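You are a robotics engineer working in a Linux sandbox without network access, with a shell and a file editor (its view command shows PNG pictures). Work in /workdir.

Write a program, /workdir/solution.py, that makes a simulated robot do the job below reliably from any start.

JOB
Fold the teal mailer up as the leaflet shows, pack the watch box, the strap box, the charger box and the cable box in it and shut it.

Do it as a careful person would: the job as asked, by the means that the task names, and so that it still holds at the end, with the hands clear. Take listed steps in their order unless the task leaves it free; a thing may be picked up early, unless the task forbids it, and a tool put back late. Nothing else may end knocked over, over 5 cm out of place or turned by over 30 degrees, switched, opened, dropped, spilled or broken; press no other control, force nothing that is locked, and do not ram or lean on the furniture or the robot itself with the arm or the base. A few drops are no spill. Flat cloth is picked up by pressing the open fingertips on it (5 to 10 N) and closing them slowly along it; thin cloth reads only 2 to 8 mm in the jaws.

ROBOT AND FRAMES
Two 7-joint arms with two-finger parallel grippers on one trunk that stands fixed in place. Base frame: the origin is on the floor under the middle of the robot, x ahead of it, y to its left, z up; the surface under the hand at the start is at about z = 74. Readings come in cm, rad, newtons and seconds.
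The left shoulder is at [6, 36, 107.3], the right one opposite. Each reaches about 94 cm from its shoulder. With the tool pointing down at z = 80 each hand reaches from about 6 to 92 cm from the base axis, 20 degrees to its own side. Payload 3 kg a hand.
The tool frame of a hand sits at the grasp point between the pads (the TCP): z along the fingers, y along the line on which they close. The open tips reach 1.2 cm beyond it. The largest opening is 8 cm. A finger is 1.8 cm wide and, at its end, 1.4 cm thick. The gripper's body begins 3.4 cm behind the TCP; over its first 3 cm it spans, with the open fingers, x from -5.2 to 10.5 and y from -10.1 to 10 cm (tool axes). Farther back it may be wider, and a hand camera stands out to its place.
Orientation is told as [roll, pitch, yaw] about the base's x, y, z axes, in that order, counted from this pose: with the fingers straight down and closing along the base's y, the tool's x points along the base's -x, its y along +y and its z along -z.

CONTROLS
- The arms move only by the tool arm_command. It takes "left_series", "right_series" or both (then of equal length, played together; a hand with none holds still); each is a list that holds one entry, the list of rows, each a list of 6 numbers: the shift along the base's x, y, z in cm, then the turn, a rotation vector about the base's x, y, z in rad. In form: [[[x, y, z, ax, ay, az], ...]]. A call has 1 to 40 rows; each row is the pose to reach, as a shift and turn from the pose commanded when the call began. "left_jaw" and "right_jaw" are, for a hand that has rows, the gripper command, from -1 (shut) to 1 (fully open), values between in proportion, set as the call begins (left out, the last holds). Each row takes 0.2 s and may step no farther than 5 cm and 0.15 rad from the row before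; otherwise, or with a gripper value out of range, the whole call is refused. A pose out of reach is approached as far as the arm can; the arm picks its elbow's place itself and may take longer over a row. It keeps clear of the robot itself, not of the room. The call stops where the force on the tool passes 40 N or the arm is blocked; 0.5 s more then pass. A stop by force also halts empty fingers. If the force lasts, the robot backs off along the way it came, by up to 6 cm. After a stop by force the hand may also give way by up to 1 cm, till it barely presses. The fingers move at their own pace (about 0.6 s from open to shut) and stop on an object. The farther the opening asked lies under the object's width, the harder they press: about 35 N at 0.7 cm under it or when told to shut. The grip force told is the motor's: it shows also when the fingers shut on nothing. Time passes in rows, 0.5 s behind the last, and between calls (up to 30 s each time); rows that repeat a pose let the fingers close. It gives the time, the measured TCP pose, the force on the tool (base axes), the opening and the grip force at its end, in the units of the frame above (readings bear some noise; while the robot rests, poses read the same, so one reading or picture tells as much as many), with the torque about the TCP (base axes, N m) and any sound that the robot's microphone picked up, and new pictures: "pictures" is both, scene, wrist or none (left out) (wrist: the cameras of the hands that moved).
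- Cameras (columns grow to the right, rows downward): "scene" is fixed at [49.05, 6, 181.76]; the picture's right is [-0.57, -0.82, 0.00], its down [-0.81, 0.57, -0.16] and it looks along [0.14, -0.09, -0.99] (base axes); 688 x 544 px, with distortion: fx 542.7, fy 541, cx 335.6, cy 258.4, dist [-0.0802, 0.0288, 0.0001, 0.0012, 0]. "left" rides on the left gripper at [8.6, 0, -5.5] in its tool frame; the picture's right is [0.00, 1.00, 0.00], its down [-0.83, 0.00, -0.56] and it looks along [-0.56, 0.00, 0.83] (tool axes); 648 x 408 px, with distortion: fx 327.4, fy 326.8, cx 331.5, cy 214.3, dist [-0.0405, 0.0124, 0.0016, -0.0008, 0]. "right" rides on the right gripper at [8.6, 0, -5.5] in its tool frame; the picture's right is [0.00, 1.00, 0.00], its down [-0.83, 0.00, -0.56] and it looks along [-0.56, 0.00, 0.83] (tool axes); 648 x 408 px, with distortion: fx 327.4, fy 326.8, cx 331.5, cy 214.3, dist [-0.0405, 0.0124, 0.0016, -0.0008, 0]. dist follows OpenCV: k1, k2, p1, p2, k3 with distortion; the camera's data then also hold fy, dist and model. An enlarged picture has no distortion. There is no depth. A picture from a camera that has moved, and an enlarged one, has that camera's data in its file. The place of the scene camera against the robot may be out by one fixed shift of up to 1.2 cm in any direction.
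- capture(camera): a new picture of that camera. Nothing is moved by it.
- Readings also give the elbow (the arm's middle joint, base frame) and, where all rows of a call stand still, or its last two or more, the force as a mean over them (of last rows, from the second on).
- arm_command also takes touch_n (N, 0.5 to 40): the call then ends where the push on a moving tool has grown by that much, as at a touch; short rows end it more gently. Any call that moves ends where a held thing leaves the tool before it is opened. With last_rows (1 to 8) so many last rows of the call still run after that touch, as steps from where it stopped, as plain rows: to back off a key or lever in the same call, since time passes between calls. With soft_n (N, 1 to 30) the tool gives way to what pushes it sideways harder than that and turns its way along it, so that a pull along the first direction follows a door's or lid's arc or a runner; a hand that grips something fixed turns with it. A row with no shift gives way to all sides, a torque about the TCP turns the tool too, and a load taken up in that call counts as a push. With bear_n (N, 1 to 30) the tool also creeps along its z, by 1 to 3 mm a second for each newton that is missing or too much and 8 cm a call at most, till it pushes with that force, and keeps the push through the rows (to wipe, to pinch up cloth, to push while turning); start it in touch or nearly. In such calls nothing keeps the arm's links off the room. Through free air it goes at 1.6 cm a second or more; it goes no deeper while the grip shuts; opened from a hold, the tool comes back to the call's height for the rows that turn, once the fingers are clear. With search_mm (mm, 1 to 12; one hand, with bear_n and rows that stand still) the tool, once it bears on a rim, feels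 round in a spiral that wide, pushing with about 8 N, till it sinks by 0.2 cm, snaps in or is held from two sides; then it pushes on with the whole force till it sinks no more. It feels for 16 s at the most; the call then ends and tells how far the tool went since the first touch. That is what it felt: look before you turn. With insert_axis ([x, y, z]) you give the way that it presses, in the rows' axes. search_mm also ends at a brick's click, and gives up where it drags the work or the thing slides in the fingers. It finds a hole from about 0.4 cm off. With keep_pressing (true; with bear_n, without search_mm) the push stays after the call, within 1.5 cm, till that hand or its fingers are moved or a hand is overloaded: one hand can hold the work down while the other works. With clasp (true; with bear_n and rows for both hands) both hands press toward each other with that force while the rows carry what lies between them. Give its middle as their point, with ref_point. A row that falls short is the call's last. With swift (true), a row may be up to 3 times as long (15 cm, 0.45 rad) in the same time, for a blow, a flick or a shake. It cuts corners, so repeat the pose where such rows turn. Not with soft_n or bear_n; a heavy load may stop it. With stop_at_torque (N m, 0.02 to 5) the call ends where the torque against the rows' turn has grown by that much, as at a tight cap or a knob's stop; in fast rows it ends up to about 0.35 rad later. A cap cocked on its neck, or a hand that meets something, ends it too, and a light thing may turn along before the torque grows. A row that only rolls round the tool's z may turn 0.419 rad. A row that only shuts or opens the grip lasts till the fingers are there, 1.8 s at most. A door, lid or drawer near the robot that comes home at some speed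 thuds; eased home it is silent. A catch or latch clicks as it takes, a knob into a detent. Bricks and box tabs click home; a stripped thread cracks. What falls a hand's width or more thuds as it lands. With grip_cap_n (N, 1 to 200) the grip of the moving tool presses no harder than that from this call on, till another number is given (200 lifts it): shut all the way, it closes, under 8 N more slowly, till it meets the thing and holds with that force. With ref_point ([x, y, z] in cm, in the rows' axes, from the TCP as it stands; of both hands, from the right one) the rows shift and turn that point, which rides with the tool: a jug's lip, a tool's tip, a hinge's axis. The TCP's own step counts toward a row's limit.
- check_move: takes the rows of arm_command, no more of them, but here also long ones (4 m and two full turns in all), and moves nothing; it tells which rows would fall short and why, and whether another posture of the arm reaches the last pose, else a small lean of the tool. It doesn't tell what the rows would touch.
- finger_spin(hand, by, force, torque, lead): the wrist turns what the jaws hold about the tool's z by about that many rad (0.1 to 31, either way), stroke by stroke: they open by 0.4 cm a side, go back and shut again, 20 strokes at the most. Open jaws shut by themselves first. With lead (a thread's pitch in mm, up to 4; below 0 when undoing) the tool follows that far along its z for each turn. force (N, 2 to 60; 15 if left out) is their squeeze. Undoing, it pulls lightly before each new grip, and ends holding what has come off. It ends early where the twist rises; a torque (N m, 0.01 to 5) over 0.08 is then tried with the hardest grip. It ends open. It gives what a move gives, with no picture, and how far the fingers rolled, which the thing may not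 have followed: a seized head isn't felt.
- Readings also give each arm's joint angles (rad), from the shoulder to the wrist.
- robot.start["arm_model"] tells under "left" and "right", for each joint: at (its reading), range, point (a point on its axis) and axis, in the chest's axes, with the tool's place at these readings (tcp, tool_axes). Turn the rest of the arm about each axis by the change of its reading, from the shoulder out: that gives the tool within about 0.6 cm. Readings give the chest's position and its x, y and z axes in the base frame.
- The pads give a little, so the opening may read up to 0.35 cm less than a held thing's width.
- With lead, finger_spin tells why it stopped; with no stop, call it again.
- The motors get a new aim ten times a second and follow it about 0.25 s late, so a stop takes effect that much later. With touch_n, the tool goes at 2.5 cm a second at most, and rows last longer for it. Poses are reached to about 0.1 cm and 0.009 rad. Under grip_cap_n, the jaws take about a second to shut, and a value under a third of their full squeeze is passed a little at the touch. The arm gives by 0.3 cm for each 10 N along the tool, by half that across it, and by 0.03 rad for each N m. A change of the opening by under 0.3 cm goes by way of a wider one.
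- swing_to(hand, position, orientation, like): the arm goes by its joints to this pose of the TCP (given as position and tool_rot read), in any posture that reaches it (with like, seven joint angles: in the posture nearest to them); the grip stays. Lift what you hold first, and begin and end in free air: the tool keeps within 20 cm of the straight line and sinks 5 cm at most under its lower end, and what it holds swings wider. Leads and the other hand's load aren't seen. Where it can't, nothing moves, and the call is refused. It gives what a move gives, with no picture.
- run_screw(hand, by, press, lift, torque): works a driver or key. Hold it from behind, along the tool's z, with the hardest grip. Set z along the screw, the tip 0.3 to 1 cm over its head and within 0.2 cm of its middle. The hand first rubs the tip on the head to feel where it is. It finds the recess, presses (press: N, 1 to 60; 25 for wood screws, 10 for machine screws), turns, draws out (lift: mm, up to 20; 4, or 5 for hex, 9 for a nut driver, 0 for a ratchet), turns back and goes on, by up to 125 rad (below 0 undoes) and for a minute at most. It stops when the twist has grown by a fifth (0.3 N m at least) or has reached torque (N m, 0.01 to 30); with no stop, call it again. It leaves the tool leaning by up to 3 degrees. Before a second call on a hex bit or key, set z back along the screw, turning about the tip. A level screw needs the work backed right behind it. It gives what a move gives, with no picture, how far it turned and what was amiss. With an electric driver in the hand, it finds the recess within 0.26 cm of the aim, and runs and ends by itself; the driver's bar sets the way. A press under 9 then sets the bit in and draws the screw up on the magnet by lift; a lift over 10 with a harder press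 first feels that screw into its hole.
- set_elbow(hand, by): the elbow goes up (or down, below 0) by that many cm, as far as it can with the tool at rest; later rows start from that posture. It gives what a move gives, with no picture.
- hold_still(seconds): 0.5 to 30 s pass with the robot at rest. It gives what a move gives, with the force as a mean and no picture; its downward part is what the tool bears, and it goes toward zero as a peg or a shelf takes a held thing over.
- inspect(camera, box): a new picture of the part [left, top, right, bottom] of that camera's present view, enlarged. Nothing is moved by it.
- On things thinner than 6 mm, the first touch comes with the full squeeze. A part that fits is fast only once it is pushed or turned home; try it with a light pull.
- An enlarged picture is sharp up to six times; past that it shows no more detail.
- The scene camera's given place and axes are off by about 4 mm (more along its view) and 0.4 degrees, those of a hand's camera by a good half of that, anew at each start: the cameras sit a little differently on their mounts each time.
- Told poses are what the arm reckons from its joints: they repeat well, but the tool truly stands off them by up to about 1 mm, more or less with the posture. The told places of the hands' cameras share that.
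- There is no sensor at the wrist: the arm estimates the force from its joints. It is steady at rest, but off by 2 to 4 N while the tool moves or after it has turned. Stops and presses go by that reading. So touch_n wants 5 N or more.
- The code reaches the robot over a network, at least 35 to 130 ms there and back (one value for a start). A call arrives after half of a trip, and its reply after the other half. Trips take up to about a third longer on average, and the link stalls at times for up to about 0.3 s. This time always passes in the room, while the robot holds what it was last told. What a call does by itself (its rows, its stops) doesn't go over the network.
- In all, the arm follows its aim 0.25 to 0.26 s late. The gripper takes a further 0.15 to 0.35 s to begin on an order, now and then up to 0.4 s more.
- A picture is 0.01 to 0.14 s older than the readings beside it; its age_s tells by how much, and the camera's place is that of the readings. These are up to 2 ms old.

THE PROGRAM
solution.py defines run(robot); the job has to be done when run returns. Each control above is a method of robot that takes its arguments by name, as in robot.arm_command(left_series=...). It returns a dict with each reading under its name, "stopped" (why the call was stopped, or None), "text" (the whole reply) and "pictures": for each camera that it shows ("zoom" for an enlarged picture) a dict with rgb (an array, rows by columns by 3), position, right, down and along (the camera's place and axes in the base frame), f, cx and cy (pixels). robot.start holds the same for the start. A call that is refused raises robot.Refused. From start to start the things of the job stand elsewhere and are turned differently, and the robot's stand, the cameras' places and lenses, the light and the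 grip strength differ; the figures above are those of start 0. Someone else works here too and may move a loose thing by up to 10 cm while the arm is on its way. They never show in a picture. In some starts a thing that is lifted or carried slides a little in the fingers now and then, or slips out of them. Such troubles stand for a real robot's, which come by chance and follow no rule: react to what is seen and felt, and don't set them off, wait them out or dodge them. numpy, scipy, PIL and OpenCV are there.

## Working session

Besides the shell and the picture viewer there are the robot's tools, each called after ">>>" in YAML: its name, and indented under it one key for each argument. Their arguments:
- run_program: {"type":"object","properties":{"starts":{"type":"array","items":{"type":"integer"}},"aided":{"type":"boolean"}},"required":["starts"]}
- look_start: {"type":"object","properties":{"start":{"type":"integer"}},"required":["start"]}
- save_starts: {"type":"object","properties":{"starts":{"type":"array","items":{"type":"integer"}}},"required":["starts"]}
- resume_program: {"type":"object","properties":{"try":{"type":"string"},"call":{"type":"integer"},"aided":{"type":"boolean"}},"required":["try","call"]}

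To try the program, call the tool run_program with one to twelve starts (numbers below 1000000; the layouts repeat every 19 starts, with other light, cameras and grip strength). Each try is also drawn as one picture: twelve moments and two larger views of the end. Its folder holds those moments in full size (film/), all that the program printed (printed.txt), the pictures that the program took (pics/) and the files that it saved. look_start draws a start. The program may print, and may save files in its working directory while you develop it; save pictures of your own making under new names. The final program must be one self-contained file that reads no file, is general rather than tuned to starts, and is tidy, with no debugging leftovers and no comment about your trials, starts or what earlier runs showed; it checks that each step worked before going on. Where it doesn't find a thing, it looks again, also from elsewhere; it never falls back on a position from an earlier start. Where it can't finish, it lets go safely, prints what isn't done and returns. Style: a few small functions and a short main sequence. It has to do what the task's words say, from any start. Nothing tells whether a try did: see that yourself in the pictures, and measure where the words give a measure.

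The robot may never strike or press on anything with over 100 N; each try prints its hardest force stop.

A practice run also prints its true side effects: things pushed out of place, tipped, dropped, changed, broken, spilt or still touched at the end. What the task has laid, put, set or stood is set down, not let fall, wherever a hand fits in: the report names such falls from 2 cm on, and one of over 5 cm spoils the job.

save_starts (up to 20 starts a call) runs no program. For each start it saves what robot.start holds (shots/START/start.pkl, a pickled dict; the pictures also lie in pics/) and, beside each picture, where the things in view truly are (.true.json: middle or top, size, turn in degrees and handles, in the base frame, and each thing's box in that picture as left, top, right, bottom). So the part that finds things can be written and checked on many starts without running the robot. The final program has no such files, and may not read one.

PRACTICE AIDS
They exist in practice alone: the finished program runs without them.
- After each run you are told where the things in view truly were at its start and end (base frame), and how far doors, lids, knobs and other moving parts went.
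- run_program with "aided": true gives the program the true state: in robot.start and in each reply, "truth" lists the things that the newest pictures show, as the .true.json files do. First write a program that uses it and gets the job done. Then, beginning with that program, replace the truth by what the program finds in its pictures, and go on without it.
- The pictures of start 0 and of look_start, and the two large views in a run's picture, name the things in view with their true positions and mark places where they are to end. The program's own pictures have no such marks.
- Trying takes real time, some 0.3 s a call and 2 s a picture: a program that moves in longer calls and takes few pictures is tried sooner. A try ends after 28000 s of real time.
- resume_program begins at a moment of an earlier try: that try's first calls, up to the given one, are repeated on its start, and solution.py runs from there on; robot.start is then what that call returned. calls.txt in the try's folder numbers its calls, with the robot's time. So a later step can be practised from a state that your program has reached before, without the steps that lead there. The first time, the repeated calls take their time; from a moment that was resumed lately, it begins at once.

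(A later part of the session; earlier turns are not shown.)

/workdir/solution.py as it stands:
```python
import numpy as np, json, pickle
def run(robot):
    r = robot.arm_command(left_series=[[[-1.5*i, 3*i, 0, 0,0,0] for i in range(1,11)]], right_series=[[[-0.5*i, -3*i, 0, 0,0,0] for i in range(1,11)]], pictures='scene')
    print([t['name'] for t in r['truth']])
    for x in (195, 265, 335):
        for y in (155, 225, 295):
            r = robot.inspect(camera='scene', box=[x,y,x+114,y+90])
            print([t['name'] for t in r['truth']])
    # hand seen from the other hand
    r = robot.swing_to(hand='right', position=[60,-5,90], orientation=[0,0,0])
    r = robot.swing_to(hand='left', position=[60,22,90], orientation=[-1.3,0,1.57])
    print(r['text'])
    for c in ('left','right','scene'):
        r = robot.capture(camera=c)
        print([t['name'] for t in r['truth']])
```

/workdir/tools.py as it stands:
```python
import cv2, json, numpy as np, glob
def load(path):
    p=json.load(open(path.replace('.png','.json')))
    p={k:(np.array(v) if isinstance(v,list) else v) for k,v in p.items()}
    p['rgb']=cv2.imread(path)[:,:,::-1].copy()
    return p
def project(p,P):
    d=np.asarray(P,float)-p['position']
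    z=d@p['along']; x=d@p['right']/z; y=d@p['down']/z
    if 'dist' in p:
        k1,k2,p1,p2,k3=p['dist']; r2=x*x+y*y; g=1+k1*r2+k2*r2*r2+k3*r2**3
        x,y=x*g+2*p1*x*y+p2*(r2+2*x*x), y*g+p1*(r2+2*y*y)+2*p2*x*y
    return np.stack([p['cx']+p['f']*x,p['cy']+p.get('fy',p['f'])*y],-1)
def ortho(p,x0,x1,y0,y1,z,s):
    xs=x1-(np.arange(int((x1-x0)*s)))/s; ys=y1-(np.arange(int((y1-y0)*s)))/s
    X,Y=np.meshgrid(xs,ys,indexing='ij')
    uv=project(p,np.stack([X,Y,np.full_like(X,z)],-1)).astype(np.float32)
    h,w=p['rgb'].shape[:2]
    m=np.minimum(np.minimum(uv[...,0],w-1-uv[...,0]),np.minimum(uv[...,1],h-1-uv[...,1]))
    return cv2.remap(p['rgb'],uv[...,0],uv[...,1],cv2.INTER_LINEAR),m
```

View /workdir/view/ortho.png

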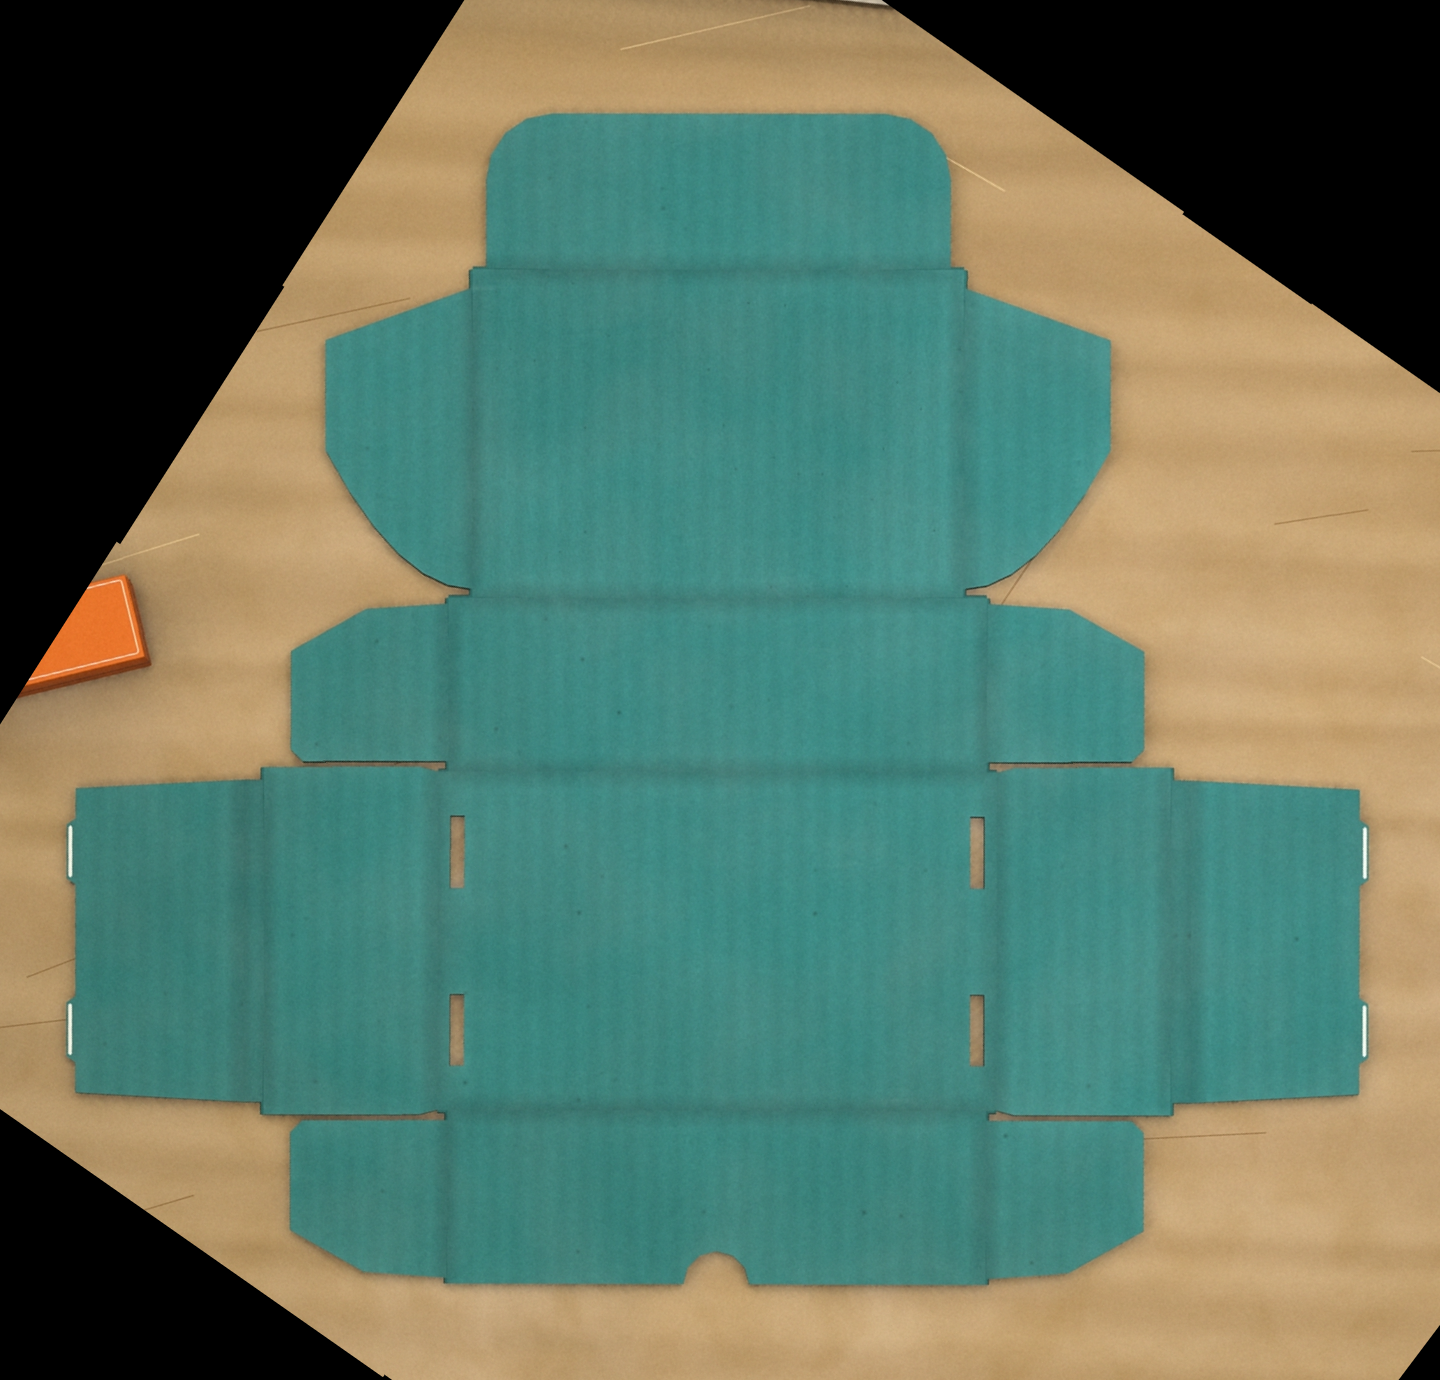

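View /workdir/view/a.png

```text
The path /workdir/view/a.png does not exist. Please provide a valid path.
```

```bash
cd /workdir; python3 -c "
from tools import *
a=[cv2.imread(f) for f in sorted(glob.glob('runs/003_start0/pics/01[4-6]*.png'))]
cv2.imwrite('view/a.png',np.hstack([a[0],a[1],cv2.resize(a[2],(516,408))]))
"
```

```text
(no output)
```

View /workdir/view/a.png

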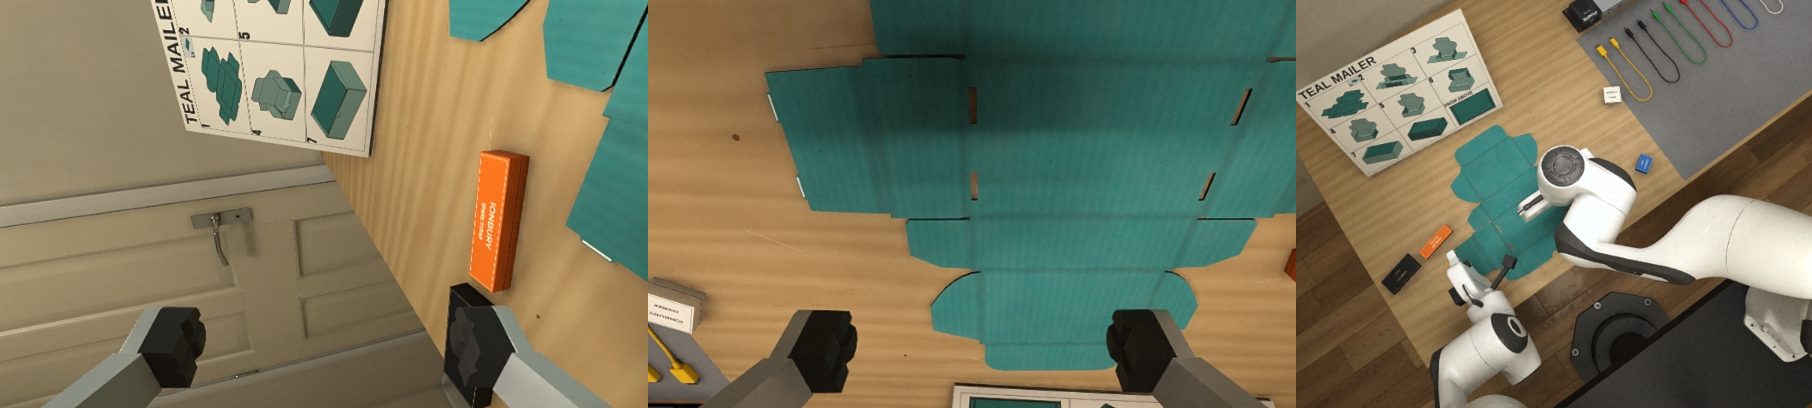

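```bash
cd /workdir; mkdir -p dev; cat > dev/lib0.py <<'EOF'
import numpy as np, json, cv2
from scipy.spatial.transform import Rotation as Rot
R0 = np.diag([-1., 1., -1.])
A = np.array
def ori(roll=0, pitch=0, yaw=0):
    return Rot.from_euler('xyz', [roll, pitch, yaw], degrees=True).as_matrix() @ R0
def turn(axis, deg):
    return Rot.from_rotvec(np.radians(deg) * A(axis, float) / np.linalg.norm(axis)).as_matrix()
SHORT = {'left':'L','right':'R','inner':'in','outer':'out','wall':'','front':'f','back':'b','ear':'E','lid':'lid','wing':'W','top':'top','tuck':'tuck','flap':''}
class Rig:
    def __init__(s, robot):
        s.robot = robot; s.last = robot.start; s.cmd = {}; s.n = 0
        s.f = open('log.txt', 'w')
        for h in ('left', 'right'): s.sync(h)
    def log(s, *a):
        print(*a, file=s.f, flush=True)
    def pose(s, h):
        return A(s.last[h + '_position'], float), Rot.from_euler('xyz', s.last[h + '_tool_rot']).as_matrix() @ R0
    def sync(s, h): s.cmd[h] = s.pose(h)
    def note(s, tag, hands):
        r = s.last; s.n += 1
        t = f"#{s.n} {tag} t={r.get('time')}"
        for h in hands:
            t += f" {h[0].upper()} p={r[h+'_position']} F={r[h+'_force']} w={r[h+'_width']}"
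        if r.get('stopped'): t += ' STOP:' + str(r['stopped'])[:110]
        for l in r['text'].split('\n'):
            if 'sound' in l or 'short' in l or 'heard' in l: t += ' |' + l[:160]
        tr = r.get('truth') or []
        t += ' || ' + ' '.join(''.join(SHORT.get(w, w) for w in x['name'].split()[2:]) + f"={x['now']:.0f}" for x in tr if 'now' in x and abs(x['now']) > .6)
        for x in tr:
            if x['name'] == 'teal mailer': t += f" M={x['centre']} {x['yaw']} tilt{x['tilt']}"
        s.log(t)
    def go(s, left=None, right=None, step=4.0, hold=0, tag='', **kw):
        paths = {h: (p if isinstance(p, list) else [p]) for h, p in (('left', left), ('right', right)) if p is not None}
        rows = {h: [] for h in paths}; at = dict(s.cmd)
        for i in range(max(map(len, paths.values()))):
            seg = {}
            for h, path in paths.items():
                p, R = path[min(i, len(path) - 1)]
                seg[h] = (A(p, float) - at[h][0], Rot.from_matrix(R @ at[h][1].T).as_rotvec())
            n = int(np.ceil(max(max(np.linalg.norm(d) / step, np.linalg.norm(w) / .14) for d, w in seg.values()) + 1e-6))
            for h, (d, w) in seg.items():
                rows[h] += [(at[h][0] + d * k / n, Rot.from_rotvec(w * k / n).as_matrix() @ at[h][1]) for k in range(1, n + 1)]
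                at[h] = rows[h][-1]
        for h in rows: rows[h] += [rows[h][-1]] * hold
        for i in range(0, len(next(iter(rows.values()))), 40):
            ser = {h + '_series': [[[*map(float, p - s.cmd[h][0]), *map(float, Rot.from_matrix(R @ s.cmd[h][1].T).as_rotvec())] for p, R in r[i:i + 40]]] for h, r in rows.items()}
            s.last = s.robot.arm_command(**ser, **kw)
            s.note(tag, list(paths))
            for h, r in rows.items():
                s.cmd[h] = r[i:i + 40][-1]
                if s.last['stopped'] or 'bear_n' in kw or 'soft_n' in kw: s.sync(h)
            if s.last['stopped']: break
        return s.last
    def shift(s, h, d, **kw):
        return s.go(**{h: (s.cmd[h][0] + A(d), s.cmd[h][1])}, **kw)
    def still(s, t, tag='still'):
        s.last = s.robot.hold_still(seconds=t); s.note(tag, ['left', 'right']); return s.last
    def snap(s, cam):
        r = s.robot.capture(camera=cam); s.n += 1; return r['pictures'][cam]
    def zoom(s, cam, box):
        r = s.robot.inspect(camera=cam, box=box); s.n += 1; return r['pictures']['zoom']
EOF
cat > dev/e1.py <<'EOF'
def run(robot):
    g = Rig(robot)
    C = A([60.5, 3.0, 74.0])
    RL, RR = ori(yaw=-90), ori(yaw=90)
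    g.go(left=(C + [0, 23.5, 8], RL), right=(C + [0, 0, 8], RR), left_jaw=-1, right_jaw=-1)
    g.go(left=(C + [0, 23.5, 2.2], RL), right=(C + [0, 0, 2.5], RR))
    g.zoom('left', [220, 250, 440, 400])
    r = g.shift('right', [0, 0, -2], step=.15, touch_n=5, tag='touchR'); g.log(r['text'])
    r = g.shift('right', [0, 0, 0], hold=5, bear_n=15, keep_pressing=True, tag='press'); g.log(r['text'])
    g.shift('left', [0, 0, -2], step=.15, touch_n=5, tag='touchL')
    g.still(1)
    g.shift('left', [0, 0, 0], hold=2, tag='zero')
    for i in range(4):
        g.shift('left', [0, 0, .05], hold=2, tag='up')
    g.zoom('left', [220, 250, 440, 400])
    g.shift('left', [0, -2.5, 0], step=.1, touch_n=5, tag='edge')
    g.still(1)
    g.zoom('left', [220, 250, 440, 400])
    p0 = g.cmd['left'][0].copy()
    for a in (5, 10, 15, 20, 30):
        t = np.radians(a)
        g.go(left=(p0 + [0, -12.1 * (1 - np.cos(t)) - .1, 12.1 * np.sin(t)], RL), step=.3, hold=2, tag=f'lift{a}')
        if a in (10, 30): g.snap('left')
    g.still(1)
EOF
cat dev/lib0.py dev/e1.py > solution.py
```

```text
(no output)
```

>>> run_program:
  starts: [0]
  aided: true

```text
start 0: the program ran to its end; ended at 35 s after 24 calls; force stops 0; side effects: post box is still touched; picture: runs/004_start0/film.png
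truly, at the start (base frame, cm): teal mailer middle [60.5, 3.0, 74.1], turned -90.0 degrees; watch box middle [68.0, 39.3, 74.9], turned 104.0 degrees; teal mailer inside top [60.9, 3.0, 74.3], turned -90.0 degrees; strap box middle [69.9, 27.1, 74.8], turned 104.0 degrees; charger box middle [76.2, -34.9, 74.9], turned -120.0 degrees; cable box middle [55.4, -30.4, 74.8], turned 123.0 degrees; teal mailer left inner wall middle [60.5, 21.7, 74.1], turned to 0.0 degrees (shut 90.0, open 0.0); teal mailer left wall top middle [60.5, 18.5, 74.1], turned to 0.0 degrees (shut 90.0, open 0.0); teal mailer left outer wall middle [60.5, 15.3, 74.1], turned to -0.0 degrees (shut 90.0, open 0.0); teal mailer left back ear middle [68.9, 14.5, 74.1], turned to 0.0 degrees (shut 90.0, open 0.0); teal mailer right inner wall middle [60.5, -15.7, 74.1], turned to 0.0 degrees (shut 90.0, open 0.0); teal mailer left front ear middle [52.1, 14.5, 74.1], turned to -0.0 degrees (shut 90.0, open 0.0); teal mailer right wall top middle [60.5, -12.5, 74.1], turned to 0.0 degrees (shut 90.0, open 0.0); teal mailer right front ear middle [52.1, -8.5, 74.1], turned to -0.0 degrees (shut 90.0, open 0.0); teal mailer left lid wing middle [77.5, 13.3, 74.1], turned to 0.0 degrees (shut 90.0, open 0.0); teal mailer right outer wall middle [60.5, -9.3, 74.1], turned to -0.0 degrees (shut 90.0, open 0.0)
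truly, at the end (base frame, cm): teal mailer middle [60.5, 3.0, 74.1], turned -90.0 degrees; watch box middle [68.0, 39.3, 74.9], turned 104.0 degrees; teal mailer inside top [60.9, 3.0, 74.3], turned -90.0 degrees; strap box middle [69.9, 27.1, 74.8], turned 104.0 degrees; charger box middle [76.2, -34.9, 74.9], turned -120.0 degrees; cable box middle [55.4, -30.4, 74.8], turned 123.0 degrees; teal mailer left inner wall middle [60.5, 21.7, 74.2], turned to -0.0 degrees (shut 90.0, open 0.0); teal mailer front wall middle [52.0, 3.0, 74.1], turned to 0.0 degrees (shut 90.0, open 0.0); teal mailer back wall middle [69.1, 3.0, 74.1], turned to 0.0 degrees (shut 90.0, open 0.0); teal mailer left wall top middle [60.5, 18.5, 74.2], turned to -0.0 degrees (shut 90.0, open 0.0); teal mailer left outer wall middle [60.5, 15.3, 74.2], turned to 0.0 degrees (shut 90.0, open 0.0); teal mailer right outer wall middle [60.5, -9.2, 74.1], turned to 0.0 degrees (shut 90.0, open 0.0); teal mailer left back ear middle [69.0, 14.5, 74.1], turned to 0.0 degrees (shut 90.0, open 0.0); teal mailer left front ear middle [52.1, 14.5, 74.2], turned to 0.0 degrees (shut 90.0, open 0.0); teal mailer right back ear middle [69.0, -8.5, 74.1], turned to 0.0 degrees (shut 90.0, open 0.0); teal mailer right front ear middle [52.1, -8.5, 74.2], turned to 0.0 degrees (shut 90.0, open 0.0)
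truly, parts that move: teal mailer left inner wall turns from 90 (shut) to 0 (open) degrees: 0 at the start, 0 to 0 on the way, -0 at the end; teal mailer left wall top turns from 90 (shut) to 0 (open) degrees: 0 at the start, 0 to 0 on the way, -0 at the end; teal mailer left outer wall turns from 90 (shut) to 0 (open) degrees: -0 at the start, -0 to -0 on the way, 0 at the end; teal mailer left back ear turns from 90 (shut) to 0 (open) degrees: 0 at the start, 0 to 0 on the way, 0 at the end; teal mailer right inner wall turns from 90 (shut) to 0 (open) degrees: 0 at the start, 0 to 0 on the way, 0 at the end; teal mailer left front ear turns from 90 (shut) to 0 (open) degrees: -0 at the start, -0 to -0 on the way, 0 at the end; teal mailer right wall top turns from 90 (shut) to 0 (open) degrees: 0 at the start, 0 to 0 on the way, -0 at the end; teal mailer right front ear turns from 90 (shut) to 0 (open) degrees: -0 at the start, -0 to -0 on the way, 0 at the end
```

```bash
cd /workdir; d=$(ls -d runs/* | tail -1); echo $d; grep -v -e joint -e chest -e elbow $d/log.txt; ls $d/pics | grep png
```

```text
runs/004_start0
#1  t=3.0 L p=[60.48, 26.41, 82.07] F=[-1.4, 2.3, 0.1] w=0.0 R p=[60.47, 3.06, 82.02] F=[3.4, 2.1, -0.2] w=0.0 ||  M=[60.5, 3.0, 74.1] -90.0 tilt0
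#2  t=4.0 L p=[60.5, 26.44, 76.26] F=[1.0, 2.7, 0.3] w=0.0 R p=[60.52, 2.98, 76.54] F=[1.6, 2.3, 0.3] w=0.0 ||  M=[60.5, 3.0, 74.1] -90.0 tilt0
#4 touchR t=6.4 R p=[60.54, 3.04, 75.54] F=[-1.3, -1.6, 0.5] w=0.0 STOP:stopped in row 9 (right hand): the force on the tool changed by as much as was asked; the commanded pose now l ||  M=[60.5, 3.0, 74.1] -90.0 tilt0
time: 6.4
left_position: [60.48, 26.46, 76.24]
left_tool_rot: [0.0, 0.004, -1.573]
left_force: [1.5, 3.9, -1.3]
left_wrist_torque: [-0.18, -0.04, -0.11]
left_width: 0.0
left_gripper_force: 25.8
right_position: [60.54, 3.04, 75.54]
right_tool_rot: [-0.004, 0.0, 1.567]
right_force: [-1.3, -1.6, 0.5]
right_wrist_torque: [0.06, -0.25, 0.06]
right_width: 0.0
right_gripper_force: 26.7
stopped in row 9 (right hand): the force on the tool changed by as much as was asked; the commanded pose now lies on the row's line, as far along as the tool got
#5 press t=8.2 R p=[60.54, 3.04, 75.52] F=[-4.2, -3.7, 14.0] w=0.0 ||  M=[60.5, 3.0, 74.1] -90.0 tilt0
time: 8.2
left_position: [60.46, 26.46, 76.26]
left_tool_rot: [0.0, 0.004, -1.573]
left_force: [0.4, 3.4, -0.3]
left_mean force: [0.6, 3.9, -0.76]
left_wrist_torque: [-0.1, -0.14, -0.07]
left_width: 0.0
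left_gripper_force: 25.1
right_position: [60.54, 3.04, 75.52]
right_tool_rot: [-0.007, -0.002, 1.569]
right_force: [-4.2, -3.7, 14.0]
right_mean force: [-4.16, -3.67, 13.26]
right_still pressing with: 15
right_wrist_torque: [-0.01, -0.1, 0.06]
right_width: 0.0
right_gripper_force: 26.7
#6 touchL t=10.8 L p=[60.44, 26.51, 75.23] F=[-0.7, -1.4, 1.8] w=0.0 STOP:stopped in row 10 (left hand): the force on the tool changed by as much as was asked; the commanded pose now l ||  M=[60.5, 3.0, 74.1] -90.0 tilt0
#7 still t=12.4 L p=[60.45, 26.51, 75.25] F=[-0.5, -1.0, 1.4] w=0.0 R p=[60.55, 3.05, 75.52] F=[-5.2, -4.2, 16.0] w=0.0 ||  M=[60.5, 3.0, 74.1] -90.0 tilt0
#8 zero t=13.6 L p=[60.45, 26.5, 75.25] F=[0.0, -1.8, 0.9] w=0.0 ||  M=[60.5, 3.0, 74.1] -90.0 tilt0
#9 up t=14.8 L p=[60.45, 26.5, 75.25] F=[0.0, -1.8, 0.6] w=0.0 ||  M=[60.5, 3.0, 74.1] -90.0 tilt0
#10 up t=15.9 L p=[60.47, 26.48, 75.31] F=[-1.5, 0.0, -1.3] w=0.0 ||  M=[60.5, 3.0, 74.1] -90.0 tilt0
#11 up t=17.1 L p=[60.47, 26.48, 75.31] F=[-2.2, -1.0, -1.1] w=0.0 ||  M=[60.5, 3.0, 74.1] -90.0 tilt0
#12 up t=18.3 L p=[60.44, 26.47, 75.42] F=[0.9, -0.6, -1.5] w=0.0 ||  M=[60.5, 3.0, 74.1] -90.0 tilt0
#14 edge t=22.1 L p=[60.49, 25.36, 75.47] F=[0.5, 2.0, 1.8] w=0.0 STOP:stopped in row 16 (left hand): the force on the tool changed by as much as was asked; the commanded pose now l ||  M=[60.5, 3.0, 74.1] -90.0 tilt0
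#15 still t=23.6 L p=[60.48, 25.36, 75.46] F=[0.8, 2.0, 1.5] w=0.0 R p=[60.57, 3.06, 75.52] F=[-3.8, -3.7, 15.3] w=0.0 ||  M=[60.5, 3.0, 74.1] -90.0 tilt0
#17 lift5 t=25.5 L p=[60.44, 25.21, 76.48] F=[-2.7, 0.2, -1.4] w=0.0 ||  M=[60.5, 3.0, 74.1] -90.0 tilt0
#18 lift10 t=27.3 L p=[60.49, 25.04, 77.5] F=[-2.3, 0.8, 0.4] w=0.0 ||  M=[60.5, 3.0, 74.1] -90.0 tilt0
#20 lift15 t=29.1 L p=[60.46, 24.83, 78.54] F=[-1.3, 1.5, 0.5] w=0.0 ||  M=[60.5, 3.0, 74.1] -90.0 tilt0
#21 lift20 t=30.9 L p=[60.5, 24.49, 79.58] F=[-1.3, 2.3, 2.3] w=0.0 ||  M=[60.5, 3.0, 74.1] -90.0 tilt0
#22 lift30 t=33.5 L p=[60.48, 23.6, 81.42] F=[-2.6, -0.2, 0.2] w=0.0 ||  M=[60.5, 3.0, 74.1] -90.0 tilt0
#24 still t=35.1 L p=[60.47, 23.61, 81.41] F=[-1.5, -0.1, 0.1] w=0.0 R p=[60.58, 3.07, 75.52] F=[-3.3, -3.0, 14.7] w=0.0 ||  M=[60.5, 3.0, 74.1] -90.0 tilt0
000_left.png
000_right.png
000_scene.png
003_zoom.png
016_zoom.png
020_zoom.png
023_left.png
028_left.png
```

```bash
cd /workdir; cat > mont.py <<'EOF'
import sys,cv2,glob,numpy as np,os
# usage: mont.py run cols width pattern...
run=sorted(glob.glob('runs/*'))[-1] if sys.argv[1]=='last' else glob.glob('runs/%s*'%sys.argv[1])[0]
cols=int(sys.argv[2]); W=int(sys.argv[3])
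fs=[]
for p in sys.argv[4:]: fs+=sorted(glob.glob(os.path.join(run,p)))
fs=[f for f in fs if not os.path.basename(f).startswith('000_')]
ims=[]
for f in fs:
    im=cv2.imread(f); im=cv2.resize(im,(W,int(im.shape[0]*W/im.shape[1])),interpolation=cv2.INTER_AREA)
    cv2.putText(im,os.path.basename(f)[:-4],(4,16),0,.55,(0,255,255),2); ims.append(im)
rows=[]
for i in range(0,len(ims),cols):
    r=ims[i:i+cols]; H=max(x.shape[0] for x in r)
    r=[np.pad(x,((0,H-x.shape[0]),(0,0),(0,0))) for x in r]
    while len(r)<cols: r.append(np.zeros_like(r[0]))
    rows.append(np.hstack(r))
cv2.imwrite('view/a.png',np.vstack(rows)); print(len(ims))
EOF
python3 mont.py last 3 600 'pics/*zoom.png'
```

```text
3
```

View /workdir/view/a.png

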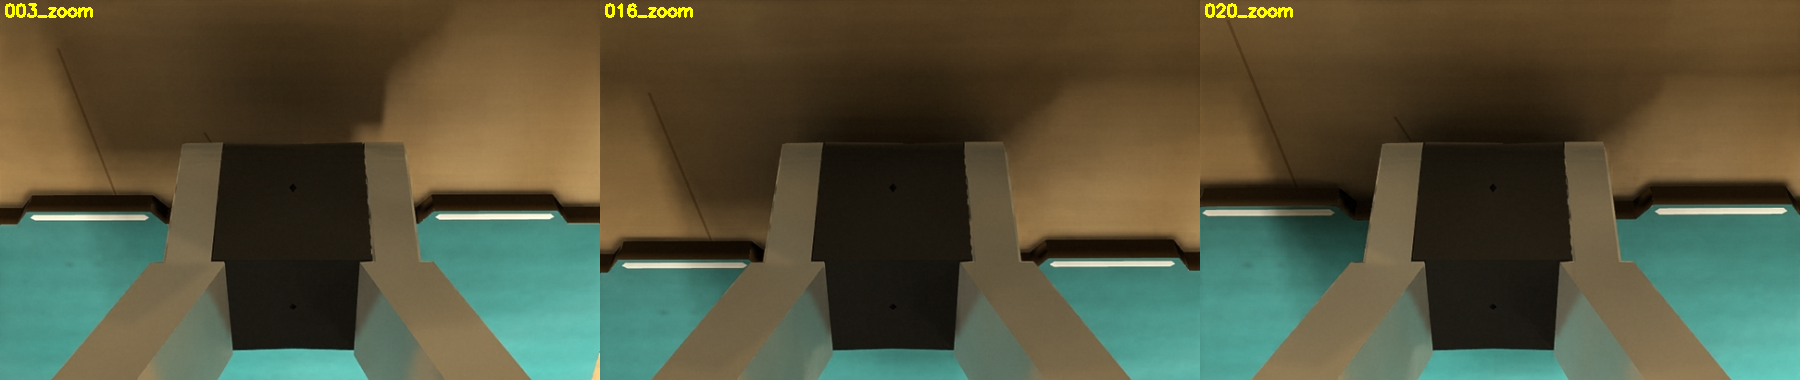

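```bash
cd /workdir; cat > dev/e1.py <<'EOF'
def run(robot):
    g = Rig(robot)
    RL = ori(yaw=-90)
    for y in (25.6, 25.4, 25.3, 25.2, 25.1, 25.0, 24.9):
        g.go(left=([60.5, y, 75.28], RL), step=.3, hold=2, tag=f'y{y}')
    g.zoom('left', [220, 250, 440, 400])
    p0 = g.cmd['left'][0].copy()
    for a in (2, 5, 10, 15, 20, 30):
        t = np.radians(a)
        g.go(left=(p0 + [0, -12.1 * (1 - np.cos(t)), 12.1 * np.sin(t)], RL), step=.3, hold=2, tag=f'lift{a}')
        if a in (10, 30): g.snap('left')
    g.still(1)
EOF
cat dev/lib0.py dev/e1.py > solution.py; cat > lg.sh <<'EOF'
d=$(ls -d /workdir/runs/* | tail -1); echo $d; grep -v -e joint -e chest -e elbow $d/log.txt | cut -c1-${1:-260}
EOF
```

```text
(no output)
```

>>> resume_program:
  try: "004_start0"
  call: 8
  aided: true

```text
start 0: the program ran to its end; ended at 35 s after 17 calls; force stops 0; side effects: post box is still touched; picture: runs/005_start0/film.png
truly, at the start (base frame, cm): teal mailer middle [60.5, 3.0, 74.1], turned -90.0 degrees; watch box middle [68.0, 39.3, 74.9], turned 104.0 degrees; teal mailer inside top [60.9, 3.0, 74.3], turned -90.0 degrees; strap box middle [69.9, 27.1, 74.8], turned 104.0 degrees; charger box middle [76.2, -34.9, 74.9], turned -120.0 degrees; cable box middle [55.4, -30.4, 74.8], turned 123.0 degrees; teal mailer left inner wall middle [60.5, 21.7, 74.1], turned to 0.0 degrees (shut 90.0, open 0.0); teal mailer left wall top middle [60.5, 18.5, 74.1], turned to 0.0 degrees (shut 90.0, open 0.0); teal mailer left outer wall middle [60.5, 15.3, 74.1], turned to -0.0 degrees (shut 90.0, open 0.0); teal mailer left back ear middle [68.9, 14.5, 74.1], turned to 0.0 degrees (shut 90.0, open 0.0); teal mailer right inner wall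 middle [60.5, -15.7, 74.1], turned to 0.0 degrees (shut 90.0, open 0.0); teal mailer left front ear middle [52.1, 14.5, 74.1], turned to -0.0 degrees (shut 90.0, open 0.0); teal mailer right wall top middle [60.5, -12.5, 74.1], turned to 0.0 degrees (shut 90.0, open 0.0); teal mailer right front ear middle [52.1, -8.5, 74.1], turned to -0.0 degrees (shut 90.0, open 0.0); teal mailer left lid wing middle [77.5, 13.3, 74.1], turned to 0.0 degrees (shut 90.0, open 0.0); teal mailer right outer wall middle [60.5, -9.3, 74.1], turned to -0.0 degrees (shut 90.0, open 0.0)
truly, at the end (base frame, cm): teal mailer middle [60.6, 2.9, 74.1], turned -90.0 degrees; watch box middle [68.0, 39.3, 74.9], turned 104.0 degrees; teal mailer inside top [61.0, 2.9, 74.3], turned -90.0 degrees; strap box middle [69.9, 27.1, 74.8], turned 104.0 degrees; charger box middle [76.2, -34.9, 74.9], turned -120.0 degrees; cable box middle [55.4, -30.4, 74.8], turned 123.0 degrees; teal mailer left inner wall middle [60.5, 21.6, 74.3], turned to -0.1 degrees (shut 90.0, open 0.0); teal mailer left wall top middle [60.5, 18.4, 74.2], turned to -0.3 degrees (shut 90.0, open 0.0); teal mailer front wall middle [52.1, 2.9, 74.2], turned to 0.1 degrees (shut 90.0, open 0.0); teal mailer back wall middle [69.1, 2.9, 74.1], turned to 0.0 degrees (shut 90.0, open 0.0); teal mailer left outer wall middle [60.6, 15.2, 74.2], turned to 0.9 degrees (shut 90.0, open 0.0); teal mailer right outer wall middle [60.6, -9.3, 74.2], turned to 0.0 degrees (shut 90.0, open 0.0); teal mailer left back ear middle [69.0, 14.4, 74.2], turned to 0.0 degrees (shut 90.0, open 0.0); teal mailer left front ear middle [52.1, 14.4, 74.2], turned to 0.0 degrees (shut 90.0, open 0.0); teal mailer right back ear middle [69.0,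 -8.5, 74.2], turned to 0.0 degrees (shut 90.0, open 0.0); teal mailer right front ear middle [52.2, -8.6, 74.2], turned to 0.0 degrees (shut 90.0, open 0.0)
truly, parts that move: teal mailer left inner wall turns from 90 (shut) to 0 (open) degrees: 0 at the start, -0.1 to 12.6 on the way, -0.1 at the end; teal mailer left wall top turns from 90 (shut) to 0 (open) degrees: 0 at the start, -0.3 to 13.3 on the way, -0.3 at the end; teal mailer left outer wall turns from 90 (shut) to 0 (open) degrees: -0 at the start, -0 to 7.4 on the way, 0.9 at the end; teal mailer left back ear turns from 90 (shut) to 0 (open) degrees: 0 at the start, 0 to 0 on the way, 0 at the end; teal mailer right inner wall turns from 90 (shut) to 0 (open) degrees: 0 at the start, 0 to 0 on the way, 0 at the end; teal mailer left front ear turns from 90 (shut) to 0 (open) degrees: -0 at the start, -0 to -0 on the way, 0 at the end; teal mailer right wall top turns from 90 (shut) to 0 (open) degrees: 0 at the start, 0 to 0 on the way, -0 at the end; teal mailer right front ear turns from 90 (shut) to 0 (open) degrees: -0 at the start, -0 to -0 on the way, 0 at the end
```

```bash
cd /workdir; sh lg.sh
```

```text
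/workdir/runs/005_start0
#1 y25.6 t=15.2 L p=[60.57, 25.61, 75.26] F=[0.1, -0.8, 0.2] w=0.0 ||  M=[60.5, 3.0, 74.1] -90.0 tilt0
#2 y25.4 t=16.3 L p=[60.6, 25.39, 75.26] F=[-1.2, -0.3, -0.4] w=0.0 ||  M=[60.5, 3.0, 74.1] -90.0 tilt0
#3 y25.3 t=17.5 L p=[60.54, 25.33, 75.22] F=[0.0, 0.2, 1.0] w=0.0 ||  M=[60.5, 3.0, 74.1] -90.0 tilt0
#4 y25.2 t=18.7 L p=[60.54, 25.33, 75.22] F=[0.8, 2.6, 0.4] w=0.0 ||  M=[60.5, 3.0, 74.1] -90.0 tilt0
#5 y25.1 t=19.9 L p=[60.54, 25.32, 75.22] F=[0.2, 6.2, 1.2] w=0.0 ||  M=[60.5, 3.0, 74.1] -90.0 tilt0
#6 y25.0 t=21.1 L p=[60.54, 25.32, 75.22] F=[1.0, 7.7, 0.5] w=0.0 ||  M=[60.5, 3.0, 74.1] -90.0 tilt0
#7 y24.9 t=22.2 L p=[60.56, 25.3, 75.22] F=[0.0, 9.5, 1.4] w=0.0 ||  M=[60.5, 3.0, 74.1] -90.0 tilt0
#9 lift2 t=23.7 L p=[60.57, 25.23, 75.68] F=[0.5, 8.3, -1.4] w=0.0 || Lout=2 M=[60.6, 2.9, 74.1] -90.0 tilt0
#10 lift5 t=25.3 L p=[60.55, 25.22, 76.25] F=[0.5, 7.3, -1.0] w=0.0 || Lin=2 Ltop=2 Lout=3 M=[60.6, 2.9, 74.1] -90.0 tilt0
#11 lift10 t=27.1 L p=[60.56, 24.98, 77.38] F=[0.2, 8.6, 0.9] w=0.0 || Lin=8 Ltop=8 Lout=3 M=[60.6, 2.9, 74.1] -90.0 tilt0
#13 lift15 t=28.9 L p=[60.52, 24.66, 78.39] F=[-0.4, 6.6, 0.2] w=0.0 || Lin=11 Ltop=11 Lout=4 M=[60.6, 2.9, 74.1] -90.0 tilt0
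#14 lift20 t=30.7 L p=[60.51, 24.26, 79.41] F=[0.4, 5.9, 2.3] w=0.0 || Lin=13 Ltop=13 Lout=7 M=[60.6, 2.9, 74.1] -90.0 tilt0
#15 lift30 t=33.3 L p=[60.55, 23.21, 81.29] F=[-1.7, -1.4, -2.2] w=0.0 || Lout=1 M=[60.6, 2.9, 74.1] -90.0 tilt0
#17 still t=34.9 L p=[60.55, 23.21, 81.29] F=[-0.9, -1.2, -1.9] w=0.0 R p=[60.62, 2.99, 75.53] F=[-2.6, -3.7, 15.1] w=0.0 || Lout=1 M=[60.6, 2.9, 74.1] -90.0 tilt0
```

```bash
cd /workdir
cat > dev/e1.py <<'EOF'
def at(P, R, c): return (A(P, float) - R @ A(c, float), R)
def run(robot):
    g = Rig(robot)
    C = A([60.5, 3.0, 74.0])
    RL, RR = ori(roll=-15, pitch=20), ori()
    cL, cR = [0, 0, 1.6], [-.9, 0, 1.22]
    g.go(left=at(C + [3, 7, 6], RL, cL), right=at(C + [-12.5, -7, 6], RR, cR), left_jaw=-1, right_jaw=-1)
    g.go(left=at(C + [3, 7, 1], RL, cL), right=at(C + [-12.2, -7, .1], RR, cR))
    g.shift('left', [0, 0, -2], step=.15, touch_n=5, tag='touch')
    g.shift('left', [0, 0, 0], hold=5, bear_n=15, keep_pressing=True, tag='press')
    def arc(a, pre=None):
        t = np.radians(a)
        if a <= 90:
            h = np.interp(a, [0, 45, 75], [0, 0, 1.5]) if pre is None else 1.5
            pre = np.interp(a, [0, 30, 60], [.45, .35, 0]) if pre is None else pre
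            return at(C + [-5.65 - 5.8 * np.cos(t) - .14 * np.sin(t) + pre, -7, max(.05, .1 + 5.8 * np.sin(t) - .14 * np.cos(t) - h)], RR, cR)
        return at(C + [-5.65 - 4.4 * np.cos(t) - .14 * np.sin(t), -7, .14 + 4.4 * np.sin(t) - .14 * np.cos(t)], RR, cR)
    g.go(right=arc(0), step=.2, hold=1, tag='edge')
    g.go(right=[arc(a) for a in range(3, 31, 3)], tag='30')
    g.go(right=[arc(a) for a in range(35, 61, 5)], tag='60')
    g.go(right=[arc(a) for a in range(65, 91, 5)], tag='90')
    g.snap('scene')
    for top in (105, 120, 135, 150):
        g.go(right=[arc(a, 0) for a in range(90, 19, -10)], tag='release')
        g.still(3)
        g.go(right=[arc(a, 0) for a in range(20, top + 1, 5)], tag=f'{top}')
        g.go(right=[arc(a, 0) for a in range(top, 89, -5)], tag=f'back')
    g.go(right=[arc(a, 0) for a in range(90, 19, -10)], tag='release')
    g.still(3); g.still(10); g.still(30); g.still(30)
EOF
cat dev/lib0.py dev/e1.py > solution.py
```

```text
(no output)
```

>>> run_program:
  starts: [0]
  aided: true

```text
start 0: the program ran to its end; ended at 145 s after 30 calls; force stops 0; side effects: post box is still touched; picture: runs/006_start0/film.png
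truly, at the start (base frame, cm): teal mailer middle [60.5, 3.0, 74.1], turned -90.0 degrees; watch box middle [68.0, 39.3, 74.9], turned 104.0 degrees; teal mailer inside top [60.9, 3.0, 74.3], turned -90.0 degrees; strap box middle [69.9, 27.1, 74.8], turned 104.0 degrees; charger box middle [76.2, -34.9, 74.9], turned -120.0 degrees; cable box middle [55.4, -30.4, 74.8], turned 123.0 degrees; teal mailer left inner wall middle [60.5, 21.7, 74.1], turned to 0.0 degrees (shut 90.0, open 0.0); teal mailer left wall top middle [60.5, 18.5, 74.1], turned to 0.0 degrees (shut 90.0, open 0.0); teal mailer left outer wall middle [60.5, 15.3, 74.1], turned to -0.0 degrees (shut 90.0, open 0.0); teal mailer left back ear middle [68.9, 14.5, 74.1], turned to 0.0 degrees (shut 90.0, open 0.0); teal mailer right inner wall middle [60.5, -15.7, 74.1], turned to 0.0 degrees (shut 90.0, open 0.0); teal mailer left front ear middle [52.1, 14.5, 74.1], turned to -0.0 degrees (shut 90.0, open 0.0); teal mailer right wall top middle [60.5, -12.5, 74.1], turned to 0.0 degrees (shut 90.0, open 0.0); teal mailer right front ear middle [52.1, -8.5, 74.1], turned to -0.0 degrees (shut 90.0, open 0.0); teal mailer left lid wing middle [77.5, 13.3, 74.1], turned to 0.0 degrees (shut 90.0, open 0.0); teal mailer right outer wall middle [60.5, -9.3, 74.1], turned to -0.0 degrees (shut 90.0, open 0.0)
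truly, at the end (base frame, cm): teal mailer middle [60.6, 2.8, 74.1], turned -89.0 degrees; watch box middle [68.0, 39.3, 74.9], turned 104.0 degrees; teal mailer inside top [61.0, 2.8, 74.3], turned -89.0 degrees; strap box middle [69.9, 27.1, 74.8], turned 104.0 degrees; charger box middle [76.2, -34.9, 74.9], turned -120.0 degrees; cable box middle [55.4, -30.4, 74.8], turned 123.0 degrees; teal mailer left outer wall middle [60.4, 15.0, 74.2], turned to 0.1 degrees (shut 90.0, open 0.0); teal mailer right front ear middle [52.5, -8.9, 74.2], turned to -0.0 degrees (shut 90.0, open 0.0); teal mailer left back ear middle [68.8, 14.4, 74.2], turned to 0.1 degrees (shut 90.0, open 0.0); teal mailer front wall middle [52.1, 2.6, 74.2], turned to 0.6 degrees (shut 90.0, open 0.0); teal mailer back wall middle [69.2, 2.9, 74.1], turned to 0.0 degrees (shut 90.0, open 0.0); teal mailer left wall top middle [60.3, 18.2, 74.2], turned to -0.0 degrees (shut 90.0, open 0.0); teal mailer left inner wall middle [60.2, 21.4, 74.2], turned to -0.0 degrees (shut 90.0, open 0.0); teal mailer left front ear middle [52.0, 14.1, 74.2], turned to -0.0 degrees (shut 90.0, open 0.0); teal mailer right outer wall middle [60.9, -9.5, 74.2], turned to -0.0 degrees (shut 90.0, open 0.0); teal mailer left lid wing middle [77.4, 13.4, 74.1], turned to 0.0 degrees (shut 90.0, open 0.0)
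truly, parts that move: teal mailer left inner wall turns from 90 (shut) to 0 (open) degrees: 0 at the start, 0 to 0 on the way, -0 at the end; teal mailer left wall top turns from 90 (shut) to 0 (open) degrees: 0 at the start, 0 to 0 on the way, -0 at the end; teal mailer left outer wall turns from 90 (shut) to 0 (open) degrees: -0 at the start, -0 to 0.1 on the way, 0.1 at the end; teal mailer left back ear turns from 90 (shut) to 0 (open) degrees: 0 at the start, 0 to 0.1 on the way, 0.1 at the end; teal mailer right inner wall turns from 90 (shut) to 0 (open) degrees: 0 at the start, 0 to 0 on the way, 0 at the end; teal mailer left front ear turns from 90 (shut) to 0 (open) degrees: -0 at the start, -0 to -0 on the way, -0 at the end; teal mailer right wall top turns from 90 (shut) to 0 (open) degrees: 0 at the start, 0 to 0 on the way, -0 at the end; teal mailer right front ear turns from 90 (shut) to 0 (open) degrees: -0 at the start, -0 to -0 on the way, -0 at the end
```

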